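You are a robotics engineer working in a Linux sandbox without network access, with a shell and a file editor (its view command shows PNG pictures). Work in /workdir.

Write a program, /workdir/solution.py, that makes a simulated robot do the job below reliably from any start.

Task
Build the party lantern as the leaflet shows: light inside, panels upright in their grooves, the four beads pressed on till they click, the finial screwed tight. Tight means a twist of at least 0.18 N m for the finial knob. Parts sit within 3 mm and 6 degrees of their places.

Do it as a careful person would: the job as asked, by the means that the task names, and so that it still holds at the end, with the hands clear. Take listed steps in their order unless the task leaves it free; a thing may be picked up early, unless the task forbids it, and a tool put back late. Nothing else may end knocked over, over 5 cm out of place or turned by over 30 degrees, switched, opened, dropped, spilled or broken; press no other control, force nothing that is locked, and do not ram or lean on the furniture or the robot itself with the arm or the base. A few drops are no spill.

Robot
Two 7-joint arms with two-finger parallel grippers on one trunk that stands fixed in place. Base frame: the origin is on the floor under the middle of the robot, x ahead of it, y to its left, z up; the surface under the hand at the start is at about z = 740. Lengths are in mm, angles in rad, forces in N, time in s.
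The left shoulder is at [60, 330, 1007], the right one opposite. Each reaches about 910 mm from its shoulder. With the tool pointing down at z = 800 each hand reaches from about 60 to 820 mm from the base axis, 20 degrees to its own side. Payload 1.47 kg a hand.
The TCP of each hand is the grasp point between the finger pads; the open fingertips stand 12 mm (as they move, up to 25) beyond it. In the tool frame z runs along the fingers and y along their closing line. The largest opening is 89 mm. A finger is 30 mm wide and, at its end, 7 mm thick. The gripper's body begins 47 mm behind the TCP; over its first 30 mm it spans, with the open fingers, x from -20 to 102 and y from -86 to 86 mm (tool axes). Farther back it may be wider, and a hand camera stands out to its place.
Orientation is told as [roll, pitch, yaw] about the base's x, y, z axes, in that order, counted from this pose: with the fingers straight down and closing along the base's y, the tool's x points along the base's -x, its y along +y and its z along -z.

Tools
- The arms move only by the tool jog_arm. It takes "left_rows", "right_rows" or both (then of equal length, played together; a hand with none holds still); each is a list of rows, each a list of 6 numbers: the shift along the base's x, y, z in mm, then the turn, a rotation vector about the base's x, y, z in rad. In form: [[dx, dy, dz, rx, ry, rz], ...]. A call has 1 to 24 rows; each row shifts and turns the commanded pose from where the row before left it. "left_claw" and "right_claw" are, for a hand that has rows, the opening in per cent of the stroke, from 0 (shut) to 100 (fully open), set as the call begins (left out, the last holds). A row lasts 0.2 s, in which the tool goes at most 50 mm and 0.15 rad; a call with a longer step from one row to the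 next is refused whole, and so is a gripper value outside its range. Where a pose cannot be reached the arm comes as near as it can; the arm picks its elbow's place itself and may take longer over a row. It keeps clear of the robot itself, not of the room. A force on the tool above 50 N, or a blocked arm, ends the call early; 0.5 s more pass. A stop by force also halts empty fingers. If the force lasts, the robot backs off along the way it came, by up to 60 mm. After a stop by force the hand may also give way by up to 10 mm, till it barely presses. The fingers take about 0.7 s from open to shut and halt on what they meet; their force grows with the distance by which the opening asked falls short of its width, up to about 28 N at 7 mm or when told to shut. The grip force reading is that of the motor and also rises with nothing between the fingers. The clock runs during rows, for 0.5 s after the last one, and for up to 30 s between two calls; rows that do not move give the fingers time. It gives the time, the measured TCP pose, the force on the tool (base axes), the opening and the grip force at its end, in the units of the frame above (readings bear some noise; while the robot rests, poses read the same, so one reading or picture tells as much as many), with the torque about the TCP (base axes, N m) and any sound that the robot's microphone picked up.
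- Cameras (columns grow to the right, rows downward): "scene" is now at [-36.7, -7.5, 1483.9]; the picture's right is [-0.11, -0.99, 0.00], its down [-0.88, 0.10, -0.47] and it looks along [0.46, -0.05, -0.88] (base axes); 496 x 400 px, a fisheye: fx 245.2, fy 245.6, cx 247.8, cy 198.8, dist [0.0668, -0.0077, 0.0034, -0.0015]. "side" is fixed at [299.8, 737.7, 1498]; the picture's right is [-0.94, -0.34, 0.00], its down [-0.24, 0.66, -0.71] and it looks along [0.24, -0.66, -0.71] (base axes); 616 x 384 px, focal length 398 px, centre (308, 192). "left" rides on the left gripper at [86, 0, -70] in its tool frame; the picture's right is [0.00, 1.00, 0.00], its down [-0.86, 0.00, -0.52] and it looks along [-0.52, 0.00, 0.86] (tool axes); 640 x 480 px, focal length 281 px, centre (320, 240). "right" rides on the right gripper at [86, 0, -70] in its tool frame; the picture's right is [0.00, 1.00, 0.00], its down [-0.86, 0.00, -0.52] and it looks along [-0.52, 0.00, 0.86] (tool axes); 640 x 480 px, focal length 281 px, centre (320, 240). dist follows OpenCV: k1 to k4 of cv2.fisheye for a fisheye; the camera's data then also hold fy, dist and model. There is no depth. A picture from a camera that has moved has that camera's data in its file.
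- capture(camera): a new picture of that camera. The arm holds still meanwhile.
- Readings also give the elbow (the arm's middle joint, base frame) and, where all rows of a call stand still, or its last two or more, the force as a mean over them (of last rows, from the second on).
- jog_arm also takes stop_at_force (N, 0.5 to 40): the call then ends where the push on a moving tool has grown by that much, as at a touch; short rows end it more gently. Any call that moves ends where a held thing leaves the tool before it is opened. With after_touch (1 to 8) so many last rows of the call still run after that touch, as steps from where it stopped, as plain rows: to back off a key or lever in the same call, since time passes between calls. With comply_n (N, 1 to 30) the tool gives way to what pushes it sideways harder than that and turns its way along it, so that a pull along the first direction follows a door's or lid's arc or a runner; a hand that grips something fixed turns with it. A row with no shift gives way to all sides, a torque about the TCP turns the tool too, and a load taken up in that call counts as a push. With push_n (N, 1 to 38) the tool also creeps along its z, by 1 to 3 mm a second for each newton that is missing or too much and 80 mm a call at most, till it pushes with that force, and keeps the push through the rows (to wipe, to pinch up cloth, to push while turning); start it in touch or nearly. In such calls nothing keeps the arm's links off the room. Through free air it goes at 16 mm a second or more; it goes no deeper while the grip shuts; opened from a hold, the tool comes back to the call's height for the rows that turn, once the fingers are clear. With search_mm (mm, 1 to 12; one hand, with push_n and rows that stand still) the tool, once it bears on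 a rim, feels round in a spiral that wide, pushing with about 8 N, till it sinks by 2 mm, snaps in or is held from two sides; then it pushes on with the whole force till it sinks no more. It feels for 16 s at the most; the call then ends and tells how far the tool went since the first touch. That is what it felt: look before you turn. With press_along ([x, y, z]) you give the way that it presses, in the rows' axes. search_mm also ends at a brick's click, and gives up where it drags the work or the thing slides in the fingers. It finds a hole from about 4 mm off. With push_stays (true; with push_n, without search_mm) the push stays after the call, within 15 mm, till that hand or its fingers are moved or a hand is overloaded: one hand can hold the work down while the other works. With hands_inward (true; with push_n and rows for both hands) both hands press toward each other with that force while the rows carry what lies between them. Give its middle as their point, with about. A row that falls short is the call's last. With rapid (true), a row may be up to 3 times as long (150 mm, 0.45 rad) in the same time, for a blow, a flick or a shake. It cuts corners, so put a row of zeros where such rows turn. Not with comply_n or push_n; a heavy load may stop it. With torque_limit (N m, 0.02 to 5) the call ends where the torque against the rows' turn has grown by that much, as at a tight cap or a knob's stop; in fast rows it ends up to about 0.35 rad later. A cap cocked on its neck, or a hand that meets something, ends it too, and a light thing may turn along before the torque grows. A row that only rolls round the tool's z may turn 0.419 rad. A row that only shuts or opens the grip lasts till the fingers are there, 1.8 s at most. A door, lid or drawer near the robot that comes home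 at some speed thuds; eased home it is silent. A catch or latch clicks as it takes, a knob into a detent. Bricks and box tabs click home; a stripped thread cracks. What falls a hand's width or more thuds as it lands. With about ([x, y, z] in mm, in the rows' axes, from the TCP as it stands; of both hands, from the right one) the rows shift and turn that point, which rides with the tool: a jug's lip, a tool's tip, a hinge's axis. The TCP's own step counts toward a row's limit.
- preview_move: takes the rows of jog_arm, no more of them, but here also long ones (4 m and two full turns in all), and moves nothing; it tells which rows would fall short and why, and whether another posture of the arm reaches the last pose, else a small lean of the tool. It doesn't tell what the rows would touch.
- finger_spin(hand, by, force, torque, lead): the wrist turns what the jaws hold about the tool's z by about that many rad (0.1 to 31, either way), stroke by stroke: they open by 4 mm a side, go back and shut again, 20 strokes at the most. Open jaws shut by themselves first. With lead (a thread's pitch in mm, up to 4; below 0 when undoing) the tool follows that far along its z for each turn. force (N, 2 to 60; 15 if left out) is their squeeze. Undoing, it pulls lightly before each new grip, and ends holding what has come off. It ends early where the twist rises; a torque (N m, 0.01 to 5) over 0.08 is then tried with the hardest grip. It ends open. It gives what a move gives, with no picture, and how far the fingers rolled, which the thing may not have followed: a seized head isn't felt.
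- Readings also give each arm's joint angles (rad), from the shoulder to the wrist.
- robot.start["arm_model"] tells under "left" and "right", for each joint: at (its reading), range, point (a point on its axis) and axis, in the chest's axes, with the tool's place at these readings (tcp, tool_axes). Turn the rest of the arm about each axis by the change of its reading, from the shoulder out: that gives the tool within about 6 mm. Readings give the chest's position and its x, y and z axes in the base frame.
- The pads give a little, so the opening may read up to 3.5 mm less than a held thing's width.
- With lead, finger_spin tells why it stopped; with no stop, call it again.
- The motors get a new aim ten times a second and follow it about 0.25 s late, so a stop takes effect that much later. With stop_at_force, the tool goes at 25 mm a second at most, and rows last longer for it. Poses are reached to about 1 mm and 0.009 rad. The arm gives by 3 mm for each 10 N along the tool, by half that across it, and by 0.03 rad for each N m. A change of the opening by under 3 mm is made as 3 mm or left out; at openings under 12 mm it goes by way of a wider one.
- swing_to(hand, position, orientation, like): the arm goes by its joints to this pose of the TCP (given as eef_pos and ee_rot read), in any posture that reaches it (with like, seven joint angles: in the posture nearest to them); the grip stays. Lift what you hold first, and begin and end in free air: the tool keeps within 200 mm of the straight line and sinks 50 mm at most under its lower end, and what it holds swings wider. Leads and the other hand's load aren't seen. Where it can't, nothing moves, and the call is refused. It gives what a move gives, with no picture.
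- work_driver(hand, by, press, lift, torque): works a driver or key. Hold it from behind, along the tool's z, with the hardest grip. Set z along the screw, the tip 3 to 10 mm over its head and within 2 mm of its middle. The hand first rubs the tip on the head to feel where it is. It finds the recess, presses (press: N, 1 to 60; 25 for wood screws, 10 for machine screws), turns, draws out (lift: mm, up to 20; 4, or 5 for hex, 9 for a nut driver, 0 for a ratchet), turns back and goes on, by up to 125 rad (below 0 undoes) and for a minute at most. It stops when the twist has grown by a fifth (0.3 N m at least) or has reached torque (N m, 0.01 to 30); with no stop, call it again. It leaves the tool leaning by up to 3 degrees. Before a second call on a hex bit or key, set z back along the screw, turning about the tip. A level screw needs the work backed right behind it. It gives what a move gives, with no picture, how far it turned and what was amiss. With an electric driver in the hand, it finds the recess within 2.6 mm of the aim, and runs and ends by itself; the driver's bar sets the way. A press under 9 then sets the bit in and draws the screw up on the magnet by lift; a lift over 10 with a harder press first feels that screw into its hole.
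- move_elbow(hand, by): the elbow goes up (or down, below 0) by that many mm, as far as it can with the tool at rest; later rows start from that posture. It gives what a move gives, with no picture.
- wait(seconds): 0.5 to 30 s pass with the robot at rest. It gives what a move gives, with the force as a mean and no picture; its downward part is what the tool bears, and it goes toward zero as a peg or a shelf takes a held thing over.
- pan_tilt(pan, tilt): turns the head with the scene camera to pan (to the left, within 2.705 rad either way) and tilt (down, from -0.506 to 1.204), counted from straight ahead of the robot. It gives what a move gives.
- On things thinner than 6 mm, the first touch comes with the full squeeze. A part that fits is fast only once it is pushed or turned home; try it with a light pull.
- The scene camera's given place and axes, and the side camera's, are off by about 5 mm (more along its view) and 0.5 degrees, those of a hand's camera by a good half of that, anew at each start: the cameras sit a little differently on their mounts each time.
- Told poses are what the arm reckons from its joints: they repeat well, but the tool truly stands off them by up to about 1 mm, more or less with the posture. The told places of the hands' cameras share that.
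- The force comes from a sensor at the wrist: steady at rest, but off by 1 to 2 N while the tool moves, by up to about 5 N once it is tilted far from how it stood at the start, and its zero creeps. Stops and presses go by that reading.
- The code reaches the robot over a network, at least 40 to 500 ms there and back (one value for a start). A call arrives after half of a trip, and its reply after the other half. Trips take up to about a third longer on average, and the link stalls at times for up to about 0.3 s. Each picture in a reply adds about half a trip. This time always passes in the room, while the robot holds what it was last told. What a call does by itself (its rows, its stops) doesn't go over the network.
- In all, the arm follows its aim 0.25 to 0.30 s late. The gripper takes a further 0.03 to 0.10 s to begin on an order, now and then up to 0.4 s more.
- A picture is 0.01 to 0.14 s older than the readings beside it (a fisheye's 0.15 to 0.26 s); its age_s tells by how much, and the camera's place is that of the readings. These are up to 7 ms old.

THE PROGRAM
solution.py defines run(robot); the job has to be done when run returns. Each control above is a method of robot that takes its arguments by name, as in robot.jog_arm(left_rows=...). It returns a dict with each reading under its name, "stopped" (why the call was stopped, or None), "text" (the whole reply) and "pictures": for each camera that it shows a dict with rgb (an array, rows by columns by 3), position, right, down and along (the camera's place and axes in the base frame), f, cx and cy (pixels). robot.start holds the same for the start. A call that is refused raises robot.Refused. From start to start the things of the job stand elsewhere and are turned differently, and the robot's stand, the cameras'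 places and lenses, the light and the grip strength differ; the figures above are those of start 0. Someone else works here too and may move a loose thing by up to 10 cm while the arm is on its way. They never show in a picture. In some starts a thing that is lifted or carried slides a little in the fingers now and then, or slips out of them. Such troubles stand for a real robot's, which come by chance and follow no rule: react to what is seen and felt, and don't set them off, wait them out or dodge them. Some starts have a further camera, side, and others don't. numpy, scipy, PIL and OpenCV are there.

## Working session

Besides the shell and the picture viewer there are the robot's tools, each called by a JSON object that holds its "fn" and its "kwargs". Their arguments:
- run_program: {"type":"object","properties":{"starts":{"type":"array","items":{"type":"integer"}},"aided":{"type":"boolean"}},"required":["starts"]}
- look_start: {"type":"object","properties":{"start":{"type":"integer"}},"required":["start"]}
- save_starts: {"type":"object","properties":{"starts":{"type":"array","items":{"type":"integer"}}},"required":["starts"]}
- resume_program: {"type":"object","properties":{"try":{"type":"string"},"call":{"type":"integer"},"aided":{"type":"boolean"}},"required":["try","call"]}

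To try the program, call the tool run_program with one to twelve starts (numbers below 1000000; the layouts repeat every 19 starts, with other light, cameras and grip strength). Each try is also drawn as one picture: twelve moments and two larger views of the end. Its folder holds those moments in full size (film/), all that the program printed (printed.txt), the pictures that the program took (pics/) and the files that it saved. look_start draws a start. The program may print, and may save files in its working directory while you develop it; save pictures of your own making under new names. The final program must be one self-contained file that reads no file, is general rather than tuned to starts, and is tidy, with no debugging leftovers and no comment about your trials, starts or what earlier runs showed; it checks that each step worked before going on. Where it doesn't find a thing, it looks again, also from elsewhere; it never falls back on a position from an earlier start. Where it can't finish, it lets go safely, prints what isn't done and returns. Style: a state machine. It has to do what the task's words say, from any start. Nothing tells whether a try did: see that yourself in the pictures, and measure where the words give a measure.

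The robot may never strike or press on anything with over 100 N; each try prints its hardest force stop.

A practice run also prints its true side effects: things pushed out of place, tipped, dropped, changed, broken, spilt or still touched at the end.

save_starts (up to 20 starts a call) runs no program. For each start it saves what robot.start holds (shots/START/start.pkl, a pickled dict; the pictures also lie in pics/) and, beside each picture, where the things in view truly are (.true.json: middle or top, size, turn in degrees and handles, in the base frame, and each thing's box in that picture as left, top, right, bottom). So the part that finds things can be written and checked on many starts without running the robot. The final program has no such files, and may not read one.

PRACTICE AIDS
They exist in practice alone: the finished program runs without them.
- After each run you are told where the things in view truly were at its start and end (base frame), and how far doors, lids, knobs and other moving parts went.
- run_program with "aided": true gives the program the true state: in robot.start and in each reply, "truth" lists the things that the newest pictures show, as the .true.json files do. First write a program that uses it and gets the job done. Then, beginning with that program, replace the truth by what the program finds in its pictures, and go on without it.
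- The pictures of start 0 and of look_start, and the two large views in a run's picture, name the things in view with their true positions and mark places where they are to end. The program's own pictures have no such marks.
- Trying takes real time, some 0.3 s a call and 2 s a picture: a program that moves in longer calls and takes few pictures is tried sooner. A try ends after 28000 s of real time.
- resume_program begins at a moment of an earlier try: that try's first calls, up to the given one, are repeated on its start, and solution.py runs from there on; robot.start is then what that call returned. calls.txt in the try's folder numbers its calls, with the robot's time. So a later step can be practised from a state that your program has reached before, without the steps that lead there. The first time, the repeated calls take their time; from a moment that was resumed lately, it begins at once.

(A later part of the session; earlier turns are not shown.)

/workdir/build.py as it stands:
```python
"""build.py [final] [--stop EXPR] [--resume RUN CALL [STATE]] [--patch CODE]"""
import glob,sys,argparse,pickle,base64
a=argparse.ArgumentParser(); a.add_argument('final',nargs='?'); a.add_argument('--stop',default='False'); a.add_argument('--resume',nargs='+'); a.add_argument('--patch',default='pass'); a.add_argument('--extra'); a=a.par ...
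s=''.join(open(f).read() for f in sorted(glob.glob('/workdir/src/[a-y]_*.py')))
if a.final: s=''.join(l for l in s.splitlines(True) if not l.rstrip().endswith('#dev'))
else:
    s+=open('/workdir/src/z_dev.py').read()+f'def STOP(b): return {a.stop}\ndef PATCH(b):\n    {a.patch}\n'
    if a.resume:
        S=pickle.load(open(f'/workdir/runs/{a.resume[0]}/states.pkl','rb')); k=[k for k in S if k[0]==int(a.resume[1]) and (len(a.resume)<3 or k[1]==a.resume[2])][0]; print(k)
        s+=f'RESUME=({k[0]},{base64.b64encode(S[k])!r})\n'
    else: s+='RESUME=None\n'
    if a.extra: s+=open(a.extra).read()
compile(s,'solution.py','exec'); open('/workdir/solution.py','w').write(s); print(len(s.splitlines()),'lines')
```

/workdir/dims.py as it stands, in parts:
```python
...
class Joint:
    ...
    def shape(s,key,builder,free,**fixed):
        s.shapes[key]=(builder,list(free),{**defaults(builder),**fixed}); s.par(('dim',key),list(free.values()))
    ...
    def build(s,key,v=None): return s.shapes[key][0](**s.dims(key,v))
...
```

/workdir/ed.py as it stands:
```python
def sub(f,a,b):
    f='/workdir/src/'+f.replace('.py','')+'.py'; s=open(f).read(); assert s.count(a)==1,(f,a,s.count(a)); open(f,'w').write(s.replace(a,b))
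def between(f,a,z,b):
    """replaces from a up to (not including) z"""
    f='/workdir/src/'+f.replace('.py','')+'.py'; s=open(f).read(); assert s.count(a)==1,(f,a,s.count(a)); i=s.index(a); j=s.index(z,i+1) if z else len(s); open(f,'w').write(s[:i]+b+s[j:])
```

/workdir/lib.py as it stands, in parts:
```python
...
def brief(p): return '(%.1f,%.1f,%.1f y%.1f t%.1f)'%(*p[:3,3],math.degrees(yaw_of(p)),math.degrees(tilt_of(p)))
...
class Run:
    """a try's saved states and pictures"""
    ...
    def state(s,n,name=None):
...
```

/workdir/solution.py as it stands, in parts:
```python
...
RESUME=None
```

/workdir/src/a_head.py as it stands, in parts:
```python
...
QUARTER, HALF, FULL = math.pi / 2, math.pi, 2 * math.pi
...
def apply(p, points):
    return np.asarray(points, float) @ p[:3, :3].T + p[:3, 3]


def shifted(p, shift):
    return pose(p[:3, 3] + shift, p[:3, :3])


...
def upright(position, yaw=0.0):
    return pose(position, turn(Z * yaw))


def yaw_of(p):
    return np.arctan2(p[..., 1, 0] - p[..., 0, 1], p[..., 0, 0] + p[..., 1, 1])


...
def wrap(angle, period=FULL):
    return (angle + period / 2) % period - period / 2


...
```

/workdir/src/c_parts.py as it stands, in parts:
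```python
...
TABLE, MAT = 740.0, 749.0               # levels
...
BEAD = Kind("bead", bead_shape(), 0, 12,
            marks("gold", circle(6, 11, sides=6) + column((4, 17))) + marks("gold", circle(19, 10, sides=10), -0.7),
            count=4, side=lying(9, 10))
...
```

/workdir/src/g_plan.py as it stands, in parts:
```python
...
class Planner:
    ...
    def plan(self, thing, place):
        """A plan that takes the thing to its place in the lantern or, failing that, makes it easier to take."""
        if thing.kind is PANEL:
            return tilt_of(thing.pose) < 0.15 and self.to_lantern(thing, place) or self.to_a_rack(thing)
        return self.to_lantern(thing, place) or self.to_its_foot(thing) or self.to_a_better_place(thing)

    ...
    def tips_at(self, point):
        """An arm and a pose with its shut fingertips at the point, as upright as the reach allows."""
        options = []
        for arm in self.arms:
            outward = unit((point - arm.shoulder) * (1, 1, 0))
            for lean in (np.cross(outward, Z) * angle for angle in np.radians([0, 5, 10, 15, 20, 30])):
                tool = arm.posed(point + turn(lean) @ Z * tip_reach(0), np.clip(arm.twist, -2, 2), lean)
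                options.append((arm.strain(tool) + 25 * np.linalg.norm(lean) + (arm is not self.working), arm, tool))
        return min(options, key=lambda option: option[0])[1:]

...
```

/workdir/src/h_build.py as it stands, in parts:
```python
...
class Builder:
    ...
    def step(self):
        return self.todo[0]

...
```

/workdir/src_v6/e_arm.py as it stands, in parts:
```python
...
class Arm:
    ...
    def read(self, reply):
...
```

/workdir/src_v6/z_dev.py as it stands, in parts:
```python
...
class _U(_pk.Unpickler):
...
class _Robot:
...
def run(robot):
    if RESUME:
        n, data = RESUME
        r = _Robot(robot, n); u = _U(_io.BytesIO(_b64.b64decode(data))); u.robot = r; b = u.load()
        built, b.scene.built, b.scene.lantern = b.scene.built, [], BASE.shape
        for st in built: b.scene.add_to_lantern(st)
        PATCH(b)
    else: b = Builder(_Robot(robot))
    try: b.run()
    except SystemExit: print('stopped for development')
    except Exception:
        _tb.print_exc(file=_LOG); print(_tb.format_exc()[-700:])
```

View /workdir/v/a.png

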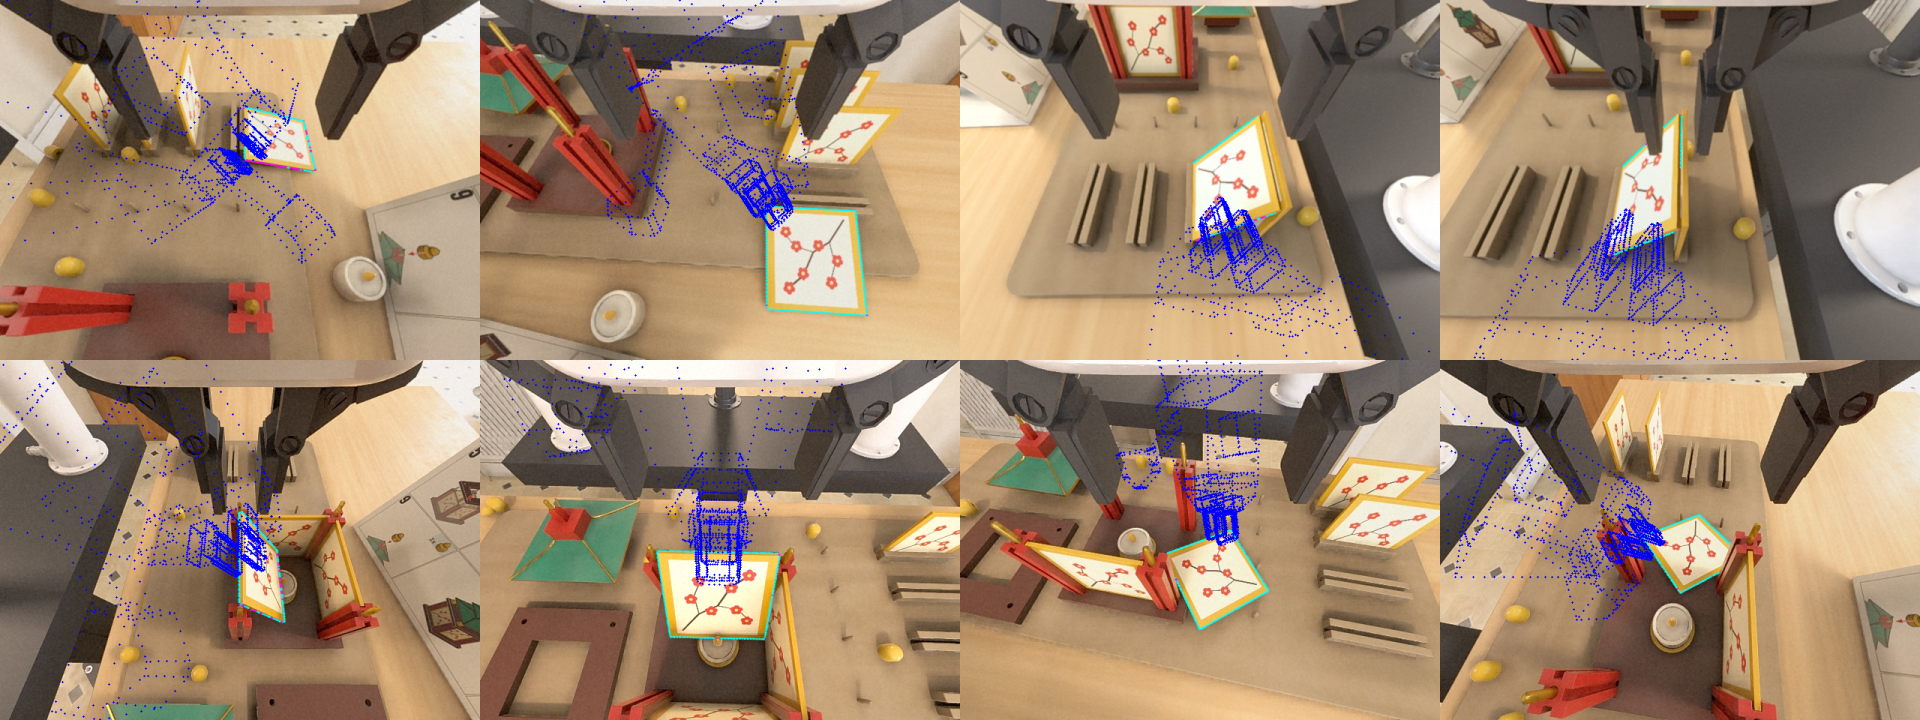

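```bash
cd /workdir && cat > t18.py <<'EOF'
from lib import *
import lib
class Fake:
    def preview_move(s,**k): return {'text':'ok'}
lib.note=lambda *a: print('   ',*[brief(x) if isinstance(x,np.ndarray) and x.shape==(4,4) else round(x,2) if isinstance(x,float) else x for x in a])
r=Run('019_start57'); b=r.state(383,'choose'); pl=b.planner; pl.hand_over_to=lambda a:None
for arm in b.arms: arm.robot=Fake()
th=[t for t in b.scene.loose if t.kind is BEAD][0]; print(brief(th.pose),th.middle,brief(b.scene.base))
t=time.time(); p=pl.plan(th,b.step.place); print(time.time()-t,p and (p.seats,p.hold.cost,p.pick.cost))
lib.note=lambda *a:None
rng=np.random.default_rng(1); res=[]
for i in range(24):
    side=rng.integers(4); yaw=rng.uniform(0,6.3); at=upright((0,rng.uniform(-70,70),0),yaw)@BEAD.rests[1][0]
    gap=rng.uniform(0,6); at=shifted(at,X*(75+gap-apply(at,BEAD.shape.corners)[:,0].min()))
    th.pose=upright((*b.scene.base[:2,3],MAT),yaw_of(b.scene.base)+side*QUARTER)@at
    t=time.time(); p=pl.plan(th,b.step.place); print(side,round(math.degrees(wrap(yaw,HALF))),round(gap,1),'%.1fs'%(time.time()-t),p and (p.seats,round(p.hold.lean,2),round(p.pick.cost,1)))
EOF
python3 t18.py
python3 - <<'EOF'
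s=open('/workdir/build.py').read()
a=s.index("    if a.resume:"); z=s.index("    else: s+='RESUME=None")
s=s[:a]+'''    if a.resume:
        R=[]
        for item in a.resume:
            run,call,*name=item.split(':'); S=pickle.load(open(f'/workdir/runs/{run}/states.pkl','rb')); k=[k for k in S if k[0]==int(call) and (not name or k[1]==name[0])][0]; print(run,k)
            R.append((k[0],base64.b64encode(S[k])))
        s+=f'RESUME={R!r}\\n'
'''+s[z:]
open('/workdir/build.py','w').write(s)
from ed import *
between('z_dev','''        n, data = RESUME''','''        built, b.scene.built''','''        options = []
        for n, data in RESUME:
            r = _Robot(robot, n); u = _U(_io.BytesIO(_b64.b64decode(data))); u.robot = r; b = u.load()
            options.append((sum(np.linalg.norm(a.tool[:3, 3] - robot.start[a.side + '_eef_pos']) for a in b.arms), b))
        b = min(options, key=lambda o: o[0])[1]
''')
EOF
for r in 019_start73 018_start14 018_start0 018_start9; do grep -A12 -E "FORCED DROP panel|left the tool" runs/$r/log.txt | grep -E "^== " | tail -4 | cut -c1-70; echo; done; grep "^== choose" runs/019_start57/log.txt | tail -7 | cut -c1-70
```

```text
(490.9,221.2,758.0 y66.0 t90.0) [495.09 230.66 758.  ] (543.7,141.3,748.9 y1.8 t0.0)
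5.6804115772247314 None
1 -17 5.7 4.0s None
2 -67 5.0 6.6s None
1 18 4.5 6.4s None
1 14 4.7 6.5s None
0 -16 2.4 6.5s None
1 73 4.5 6.4s None
0 -5 5.8 5.9s None
1 82 1.7 5.9s None
2 -10 0.7 7.3s None
0 45 3.7 6.6s None
3 14 2.8 7.3s None
3 23 5.1 7.6s None
0 -86 3.1 5.8s None
2 4 0.9 8.5s None
2 67 1.1 6.9s None
3 -70 0.5 6.9s None
0 -49 2.8 5.5s None
3 -81 3.9 5.4s None
1 -58 1.3 3.8s None
2 51 5.8 6.5s None
3 -6 2.5 6.6s None
0 33 4.0 6.8s None
1 -62 4.0 4.8s None
3 89 1.3 4.0s None
== recover call 163 clock 315 real 1590 cpu 72 panel 11 tries 2
== choose call 165 clock 317 real 1602 cpu 72 panel 11 tries 2
== search call 165 clock 317 real 1602 cpu 72 panel 11 tries 2

== recover call 239 clock 402 real 1806 cpu 82 panel 10 tries 2
== choose call 241 clock 404 real 1812 cpu 82 panel 10 tries 2
== search call 241 clock 404 real 1812 cpu 82 panel 10 tries 2

== recover call 209 clock 388 real 1546 cpu 76 panel 12 tries 2
== choose call 211 clock 390 real 1552 cpu 76 panel 12 tries 2
== search call 211 clock 390 real 1552 cpu 76 panel 12 tries 2

== recover call 215 clock 405 real 1944 cpu 69 panel 10 tries 2
== check call 217 clock 408 real 1951 cpu 69 panel 10 tries 2

== choose call 385 clock 719 real 3590 cpu 110 bead 4 tries 6
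== choose call 389 clock 724 real 3617 cpu 113 bead 4 tries 6
== choose call 391 clock 735 real 3659 cpu 119 bead 4 tries 9
== choose call 395 clock 741 real 3688 cpu 122 bead 4 tries 9
== choose call 397 clock 751 real 3728 cpu 126 bead 4 tries 12
== choose call 401 clock 757 real 3751 cpu 129 bead 4 tries 12
== choose call 403 clock 765 real 3775 cpu 132 bead 4 tries 15
```

```bash
cd /workdir && wc -l src/*.py && cat build.py && cat t18.py && ls
```

```text
   111 src/a_head.py
   136 src/b_shape.py
   292 src/c_parts.py
   366 src/d_picture.py
   213 src/e_arm.py
   288 src/f_scene.py
   297 src/g_plan.py
   600 src/h_build.py
    77 src/z_dev.py
  2380 total
"""build.py [final] [--stop EXPR] [--resume RUN CALL [STATE]] [--patch CODE]"""
import glob,sys,argparse,pickle,base64
a=argparse.ArgumentParser(); a.add_argument('final',nargs='?'); a.add_argument('--stop',default='False'); a.add_argument('--resume',nargs='+'); a.add_argument('--patch',default='pass'); a.add_argument('--extra'); a=a.parse_args()
s=''.join(open(f).read() for f in sorted(glob.glob('/workdir/src/[a-y]_*.py')))
if a.final: s=''.join(l for l in s.splitlines(True) if not l.rstrip().endswith('#dev'))
else:
    s+=open('/workdir/src/z_dev.py').read()+f'def STOP(b): return {a.stop}\ndef PATCH(b):\n    {a.patch}\n'
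    if a.resume:
        R=[]
        for item in a.resume:
            run,call,*name=item.split(':'); S=pickle.load(open(f'/workdir/runs/{run}/states.pkl','rb')); k=[k for k in S if k[0]==int(call) and (not name or k[1]==name[0])][0]; print(run,k)
            R.append((k[0],base64.b64encode(S[k])))
        s+=f'RESUME={R!r}\n'
    else: s+='RESUME=None\n'
    if a.extra: s+=open(a.extra).read()
compile(s,'solution.py','exec'); open('/workdir/solution.py','w').write(s); print(len(s.splitlines()),'lines')
from lib import *
import lib
class Fake:
    def preview_move(s,**k): return {'text':'ok'}
lib.note=lambda *a: print('   ',*[brief(x) if isinstance(x,np.ndarray) and x.shape==(4,4) else round(x,2) if isinstance(x,float) else x for x in a])
r=Run('019_start57'); b=r.state(383,'choose'); pl=b.planner; pl.hand_over_to=lambda a:None
for arm in b.arms: arm.robot=Fake()
th=[t for t in b.scene.loose if t.kind is BEAD][0]; print(brief(th.pose),th.middle,brief(b.scene.base))
t=time.time(); p=pl.plan(th,b.step.place); print(time.time()-t,p and (p.seats,p.hold.cost,p.pick.cost))
lib.note=lambda *a:None
rng=np.random.default_rng(1); res=[]
for i in range(24):
    side=rng.integers(4); yaw=rng.uniform(0,6.3); at=upright((0,rng.uniform(-70,70),0),yaw)@BEAD.rests[1][0]
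    gap=rng.uniform(0,6); at=shifted(at,X*(75+gap-apply(at,BEAD.shape.corners)[:,0].min()))
    th.pose=upright((*b.scene.base[:2,3],MAT),yaw_of(b.scene.base)+side*QUARTER)@at
    t=time.time(); p=pl.plan(th,b.step.place); print(side,round(math.degrees(wrap(yaw,HALF))),round(gap,1),'%.1fs'%(time.time()-t),p and (p.seats,round(p.hold.lean,2),round(p.pick.cost,1)))
build.py
cal1.py
cal2.py
cal3.py
cal9.pkl
colstat.py
dims.py
e1.py
e2.py
ed.py
ex1.py
ex2.py
ex3.py
ex4.py
ex5.py
explore_base.py
fit1.py
fit2.py
lg.py
lib.py
mk_ex.py
mkdrops.py
mont.py
mounts.pkl
ortho.py
parts_fit.py
pics
runs
shots
show.py
solution.py
src
src_old
src_v2
src_v3
src_v4
src_v5
src_v6
start0
t1.py
t10.py
t11.py
t12.py
t13.py
t14.py
t15.py
t16.py
t17.py
t18.py
t19.py
t2.py
t20.py
t21.py
t22.py
t23.py
t24.py
t25.py
t26.py
t27.py
t3.py
t4.py
t5.py
t6.py
t7.py
t8.py
t9.py
t_cal.py
t_plan.py
t_run.py
tt.py
tt2.py
v
x_drops.py
x_press.py
z.py
zz.py
```

```bash
cd /workdir && cat src/g_plan.py
```

```text
# ------------------------------------------------------------------ planning

GAP = 14.0          # how much wider than a part the fingers open
HOVER = 8.0         # a part is lined up this far above the lantern's top

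# tool is the tool's pose in the held part's frame.  The fingers may come in along their
# length, from back away, and may move the part by squaring as they close.
Hold = namedtuple("Hold", "cost lean tool back squaring", defaults=[0.0, np.eye(4)])
End = namedtuple("End", "cost part lift")           # a part's pose, left or reached by a straight lift
Plan = namedtuple("Plan", "arm seen hold pick put seats")       # seen: the part's pose when it was planned


@functools.lru_cache(maxsize=None)
def holds_of(kind):
    """The ways to hold a kind of part; the first has the tool on the part's axis."""
    grip, holds = GRIPS[kind], []
    fingers, rest = hand_shapes(round(grip.width + 3))
    for lean in np.radians([0, 10, 20, 30] + [45, 60, 70, 80, 90] * (len(kind.rests) > 1)):
        pads = [(edge, bite) for edge in (0, 4, 8, -7)[:4 if lean < 0.2 else 3] for bite in (grip.bite, 5)]
        if not lean:
            pads = [(edge, grip.bite) for edge in ((0,) if kind.period else (0, -8, 8))]
        for side in (1, -1) if lean else (1,):
            axes = turn(Y * side * lean) @ DOWN
            for touch in np.array(grip.touches, float):
                for edge, bite in pads:
                    tool = pose(touch + axes @ (side * edge, 0, bite - tip_reach(grip.width)), axes)
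                    cost = 0.05 * abs(edge) + 0.1 * (grip.bite - bite) + np.abs(touch - grip.touches[0]) @ (0.02, 0, 0.25)
                    if (clearance(fingers, tool, kind.shape, np.eye(4), 2) > 0.7
                            and clearance(rest, tool, kind.shape, np.eye(4), 5) > 3):
                        holds.append(Hold(cost, lean, tool))
    return holds


@functools.lru_cache(maxsize=None)
def pinches():
    """The ways to take a fallen panel by an edge or a corner, from a slant if need be."""
    width, holds = GRIPS[PANEL].width, []
    fingers, reach = hand_shapes(round(width + GAP))[0], tip_reach(width)
    places = [(share, lean, 0) for share in (0, 0.35, -0.35, 0.65, -0.65, 0.85, -0.85) for lean in (0, 0.45, -0.45)]
    places += [(1, lean, 4) for lean in (0.35, 0.79, 1.22)]
    skews = [(0, 0)] + [(way * skew, way * shift) for way in (1, -1) for skew in (0.2, 0.4, 0.6, 0.78) for shift in (0, 2.4)]
    for stand, (share, lean, extra), bite in itertools.product(ON_EDGE, places, (17, 11, 7.5)):
        corner = apply(stand, PANEL.shape.corners).max(0)
        edge = inverse(stand) @ pose(corner * (share, 0, 1), turn(Y * lean) @ DOWN)
        tool = edge @ pose(Z * (bite + extra - reach))
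        for skew, shift in skews:
            coming = edge @ pose((0, shift, (bite + extra) / 2), turn(X * skew)) @ pose(Z * ((bite + extra) / 2 - reach))
            room = clearance(fingers, coming, PANEL.shape, np.eye(4), 5)
            if room > 1.2:
                cost = 0.3 * (17 - bite) + 3 * abs(skew) + abs(lean) + abs(share) + 2 * ramp(room, 5, 1)
                holds.append(Hold(cost, lean, tool, 32.0, coming @ inverse(tool)))
    return holds


class Planner:
    """Chooses an arm and a hold for a part, and ways through the air."""

    def __init__(self, scene, arms):
        self.scene, self.arms, self.working = scene, arms, None

    def hand_over_to(self, arm):
        """Makes this the working arm, once the other one is out of the way."""
        for other in self.arms:
            if other is not arm:
                self.park(other)
        if arm.wound and not arm.load:
            self.park(arm)
        self.working = arm

    def park(self, arm):
        if apart(arm.tool, arm.parking()) > 20 or arm.wound:
            self.working = arm
            if arm.follow(self.route(arm, arm.parking(), arm.opening)):
                raise Trouble(f"the {arm.side} arm was stopped: {arm.stopped}")
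            arm.swing_to_parking()

    def obstacles(self, without=None):
        return Obstacles(self.scene.bodies(without))

    def crowding(self, arm, tool, back, width, obstacles):
        """How cramped the hand is on its way down to this pose and up again; infinite if it has no room."""
        (fingers, rest), shut = hand_shapes(round(width + GAP)), hand_shapes(round(width))[0]
        if (self.scene.headroom(shut, tool, 1.5) < 0.6
                or self.scene.headroom(fingers, tool, 1.5) < 0.6 or self.scene.headroom(rest, tool, 3) < 6):
            return math.inf
        way = [raised(tool, height) @ pose(-Z * away) for away in {0, back / 2, back} for height in (0, 15, 35, 70)]
        near = obstacles.room([(fingers, at) for at in way] + [(shut, tool)] * (back > 0), 7)
        if near < 0.6:
            return math.inf
        far = obstacles.room([(rest, at) for at in way] + [(FOREARM, arm.forearm(tool))], 15)
        return math.inf if far < 4 else float(3 * ramp(near, 7, 0) + 3 * ramp(far, 15, 3))

    @staticmethod
    def ranked(arm, hold, ends):
        """The ends that the arm reaches with this hold, the easiest first, as (cost, end)."""
        costs = [(end.cost + arm.strain(end.part @ hold.tool), end) for end in ends
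                 if arm.span(raised(end.part, end.lift) @ hold.tool) <= arm.SPAN]
        return sorted((item for item in costs if item[0] < math.inf), key=lambda item: item[0])

    def easiest(self, arm, hold, back, ranked, width, obstacles, banned):
        best = (math.inf, None)
        for cost, end in ranked:
            tool = end.part @ hold.tool
            if cost >= best[0]:
                break
            if not any(other is arm and np.less(gap_between(tool, at), (40, 0.2)).all() for other, at in banned):
                cost += self.crowding(arm, tool, back, width, obstacles)
                best = min(best, (cost, end), key=lambda item: item[0])
        return best

    @staticmethod
    def takings(thing, loosely):
        """The poses that the thing can be taken in, each with a cost; the fingers square a lying knob."""
        skews = [0.0]
        if thing.kind in KNOBS and tilt_of(thing.pose) > 1:
            skews += [0.2, -0.2, 0.4, -0.4] + [0.8, -0.8, 1.2, -1.2, QUARTER] * (loosely and thing.kind is BEAD)
        return [(8 * abs(skew), upright(thing.middle, skew) @ shifted(twin, -thing.middle))
                for twin in thing.kind.twins(thing.pose) for skew in skews]

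    def transfer(self, thing, holds, puts, seats):
        """The easiest plan that takes the thing to one of puts(hold), or None."""
        shape, obstacles, queue, banned = thing.kind.shape, self.obstacles(thing), [], list(thing.failed)
        top, width = apply(thing.pose, shape.corners)[:, 2].max(), GRIPS[thing.kind].width
        fingers, takings = hand_shapes(round(width + GAP))[0], self.takings(thing, not seats)
        for hold in holds:
            picks = []
            for cost, twin in takings:
                part, slant = twin @ hold.squaring, 0.0 if hold.back else abs(twin[2, 1])
                tool = part @ hold.tool
                if tool[2, 2] < -0.4 and slant < 0.6 and fingers.bottom(tool) > TABLE - 1:
                    lift = max(45.0, top + 20 - fingers.bottom(tool), MAT + 30 - shape.bottom(part))
                    picks.append(End(cost + 20 * slant ** 2, part, lift))
            for arm in self.arms:
                ends = [self.ranked(arm, hold, picks)]
                ends.append(self.ranked(arm, hold, puts(hold)) if ends[0] else [])
                if all(ends):
                    own = hold._replace(cost=hold.cost + 0.5 * (arm is not self.working))
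                    queue.append((own.cost + ends[0][0][0] + ends[1][0][0], len(queue), arm, own, ends, None))
        heapq.heapify(queue)
        while queue and len(banned) < 20:
            cost, order, arm, hold, ends, plan = heapq.heappop(queue)
            if plan is None:
                pick = self.easiest(arm, hold, hold.back, ends[0], width, obstacles, banned)
                put = self.easiest(arm, hold, 0.0, ends[1], width, obstacles, banned) if pick[1] else pick
                if put[1]:
                    plan = Plan(arm, thing.pose, hold, pick[1], put[1], seats)
                    heapq.heappush(queue, (hold.cost + pick[0] + put[0], order, arm, hold, ends, plan))
                continue
            self.hand_over_to(arm)
            beyond = self.beyond_reach(plan)
            note("plan", thing.kind.name, arm.side, cost, "lean", math.degrees(hold.lean), hold.cost, plan.pick.part @ hold.tool, plan.put.part @ hold.tool, "ok" if beyond is None else "no")  #dev
            if beyond is None:
                return plan
            banned.append((arm, beyond))
            queue = [item[:5] + (None,) for item in queue] + [(cost, order, arm, hold, ends, None)]
            heapq.heapify(queue)
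        return None

    @staticmethod
    def beyond_reach(plan):
        """Asks the robot; gives the first of the plan's two tool poses that it can't reach."""
        arm, way = plan.arm, []
        at, twist = arm.aim, arm.twist
        for end, back in ((plan.pick, plan.hold.back), (plan.put, 0.0)):
            tool = end.part @ plan.hold.tool
            hover, away = raised(tool, end.lift), pose(-Z * back)
            level = max(at[2, 3], hover[2, 3])
            sweep = arm.sweep(raised(at, level - at[2, 3]), raised(hover @ away, level - hover[2, 3]), twist, 6)
            way += [*map(arm.within_reach, sweep), hover @ away, tool @ away, tool, hover]
            if not arm.can_follow(way):
                return tool
            at, twist = hover, arm.twist_of(hover)
        return None

    def free_spots(self, thing, most=5):
        """Roomy places on the mat, well apart from each other, each with a cost for being near the table's edge."""
        scene, obstacles = self.scene, self.obstacles(thing)
        spots = grid(apply(scene.mat, (*MAT_MIDDLE, 0)), 400, 25.0)
        room = -scene.beyond_mat(spots) + 10
        for low, high in zip(obstacles.lows, obstacles.highs):
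            outside = np.maximum(low - spots, spots - high)[:, :2].clip(0)
            room = np.minimum(room, np.linalg.norm(outside, axis=1))
        costs = 2 * ramp(apply(inverse(scene.mat), spots)[:, 0], MAT_MIDDLE[0], MAT_MIDDLE[0] - MAT_HALF[0])
        worth = np.minimum(room, 90) - 0.03 * np.linalg.norm(spots - thing.middle, axis=1) - 15 * costs
        chosen = []
        for index in np.argsort(-worth):
            if (len(chosen) < most and room[index] > thing.kind.shape.high[0] + 20
                    and all(np.linalg.norm(spots[index] - spot) > 70 for _, spot in chosen)):
                chosen.append((costs[index], spots[index]))
        return chosen

    def set_downs(self, kind, hold, spots, poses):
        """Ends that leave the part on one of the spots, turned as one of the poses; both come with costs."""
        fingers, ends = hand_shapes(round(GRIPS[kind].width))[0], []
        for cost, at in poses:
            foot = kind.shape.bottom(at)
            drop = max(0.0, foot + 1.5 - fingers.bottom(at @ hold.tool))
            if drop < 5 and (at @ hold.tool)[2, 2] < -0.4:
                ends += [End(cost + risk + 0.3 * drop, upright(spot + Z * (drop - foot), yaw) @ at, 40.0)
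                         for risk, spot in spots for yaw in np.arange(0, FULL, FULL / 12)]
        return ends

    def to_lantern(self, thing, place):
        kind, scene = thing.kind, self.scene
        lift = scene.lantern.high[2] + HOVER - place[2, 3]
        ends = [End(0.0, twin, lift) for twin in kind.twins(scene.base @ place)]
        holds = [hold for hold in holds_of(kind) if hold.lean < (0.8 if kind is POST else 0.55)]
        return self.transfer(thing, holds[:1] if kind is FINIAL else holds, lambda hold: ends, True)

    def to_its_foot(self, thing):
        """Stands the part on a free spot; a squat one rights itself from a slant."""
        kind, spots = thing.kind, self.free_spots(thing)
        slants = (0.0,) if kind.period else (0.0, 0.17, -0.17, 0.32, -0.32, 0.47, -0.47)
        poses = [(5 * abs(slant), pose(axes=turn(Y * slant))) for slant in slants]
        return self.transfer(thing, holds_of(kind), lambda hold: self.set_downs(kind, hold, spots, poses), False)

    def to_a_better_place(self, thing):
        """Lays the part on a free spot as it lies now, but turned another way."""
        kind, spots = thing.kind, self.free_spots(thing)
        poses = [(0.0, pose(axes=turn(Y * side * QUARTER))) for side in (1, -1)]
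        return self.transfer(thing, holds_of(kind), lambda hold: self.set_downs(kind, hold, spots, poses), False)

    def to_a_rack(self, thing):
        """Stands a fallen panel in a free rack, a corner first; one that stands on a wrong edge is turned."""
        scene, ends = self.scene, []
        others = Obstacles([(other.kind.shape, other.pose) for other in scene.loose if other is not thing]
                           + [(scene.lantern, scene.base)])
        stands = abs(thing.pose[2, 1]) < 0.12 and any(apart(pose(thing.middle), rack) < 25 for rack in scene.racks())
        for rack, stand, slant, yaw in itertools.product(scene.racks(), ON_EDGE, (0.08, -0.08), (0, HALF)):
            part = rack @ upright(Z * 4, yaw) @ pose(axes=turn(Y * slant)) @ stand
            if not (stands and tilt_of(part) > tilt_of(thing.pose) - 0.5) and others.room([(PANEL.shape, part)], 4) > 3:
                ends.append(End(2 * tilt_of(stand), part, RACK_TOP + 12))
        return self.transfer(thing, pinches(), lambda hold: [end for end in ends if end.part[2] @ hold.tool[:, 2] < -0.5],
                             False)

    def plan(self, thing, place):
        """A plan that takes the thing to its place in the lantern or, failing that, makes it easier to take."""
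        if thing.kind is PANEL:
            return tilt_of(thing.pose) < 0.15 and self.to_lantern(thing, place) or self.to_a_rack(thing)
        return self.to_lantern(thing, place) or self.to_its_foot(thing) or self.to_a_better_place(thing)

    def pull(self):
        """An arm and a shift of the lantern that bring its top well into reach, or None if there is no need."""
        scene, others = self.scene, Obstacles(self.scene.bodies()[1:])
        top = raised(scene.base @ STEPS[-1].place, 2 * HOVER) @ holds_of(FINIAL)[0].tool
        arm = min(self.arms, key=lambda arm: arm.span(top))
        if arm.span(top) < arm.SPAN - 10:
            return None
        ways = [-heading(arm.bearing(top) + skew) for skew in (0, 0.4, -0.4, 0.8, -0.8)]
        shifts = [way * next((d for d in range(10, 150, 5) if arm.span(shifted(top, way * d)) < arm.SPAN - 24), 150)
                  for way in ways]
        return arm, min(shifts, key=lambda shift: np.linalg.norm(shift)
                        - 4 * others.room([(scene.lantern, shifted(scene.base, shift))], 10))

    def tips_at(self, point):
        """An arm and a pose with its shut fingertips at the point, as upright as the reach allows."""
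        options = []
        for arm in self.arms:
            outward = unit((point - arm.shoulder) * (1, 1, 0))
            for lean in (np.cross(outward, Z) * angle for angle in np.radians([0, 5, 10, 15, 20, 30])):
                tool = arm.posed(point + turn(lean) @ Z * tip_reach(0), np.clip(arm.twist, -2, 2), lean)
                options.append((arm.strain(tool) + 25 * np.linalg.norm(lean) + (arm is not self.working), arm, tool))
        return min(options, key=lambda option: option[0])[1:]

    def route(self, arm, goal, opening):
        """A way up, across and down to the goal; a long one passes higher than the lantern's top."""
        other = next(other for other in self.arms if other is not arm)
        obstacles = Obstacles(self.scene.bodies() + [(PALM, other.tool), (FOREARM, other.forearm(other.tool))])
        carried = [*arm.load, *((shape, np.eye(4)) for shape in hand_shapes(round(opening)))]
        start = arm.aim
        floor = MAT + (self.scene.lantern.high[2] if apart(start, goal) > 130 else 15)
        wanted = 18 if apart(start, goal) > 20 or gap_between(start, goal)[1] > 0.3 else 4

        def room(tool):
            bodies = [(shape, tool @ at) for shape, at in carried]
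            above = min(shape.bottom(at) for shape, at in bodies) - floor
            return above if above < wanted else obstacles.room(bodies + [(FOREARM, arm.forearm(tool))], 20)

        for level in np.arange(max(start[2, 3], goal[2, 3]), 1250, 20):
            first, last = (raised(at, level - at[2, 3]) for at in (start, goal))
            across = [arm.within_reach(at) for at in [first, *arm.sweep(first, last, arm.twist)]]
            if all(room(at) >= wanted for at in across[::-1]):
                rises, sinks = (int(level - at[2, 3] > 3) for at in (start, goal))
                return across[:1] * (2 * rises) + across[1:] + across[-1:] * sinks + [goal]
        raise Trouble(f"the {arm.side} arm has no free way")

    def view(self, arm, point, height, twist):
        """A pose from which the arm's camera sees the point well, at least this high above it."""
        tool = arm.posed(point + Z * height, twist)
        obstacles, hand = self.obstacles(), hand_shapes(round(STROKE))
        for extra in range(0, 300, 15):
            at = arm.within_reach(shifted(tool, Z * extra + tool[:3, 0] * (0.45 * (height + extra) - 55)))
            if obstacles.room([(shape, at) for shape in hand], 25) >= 25:
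                break
        return at
```

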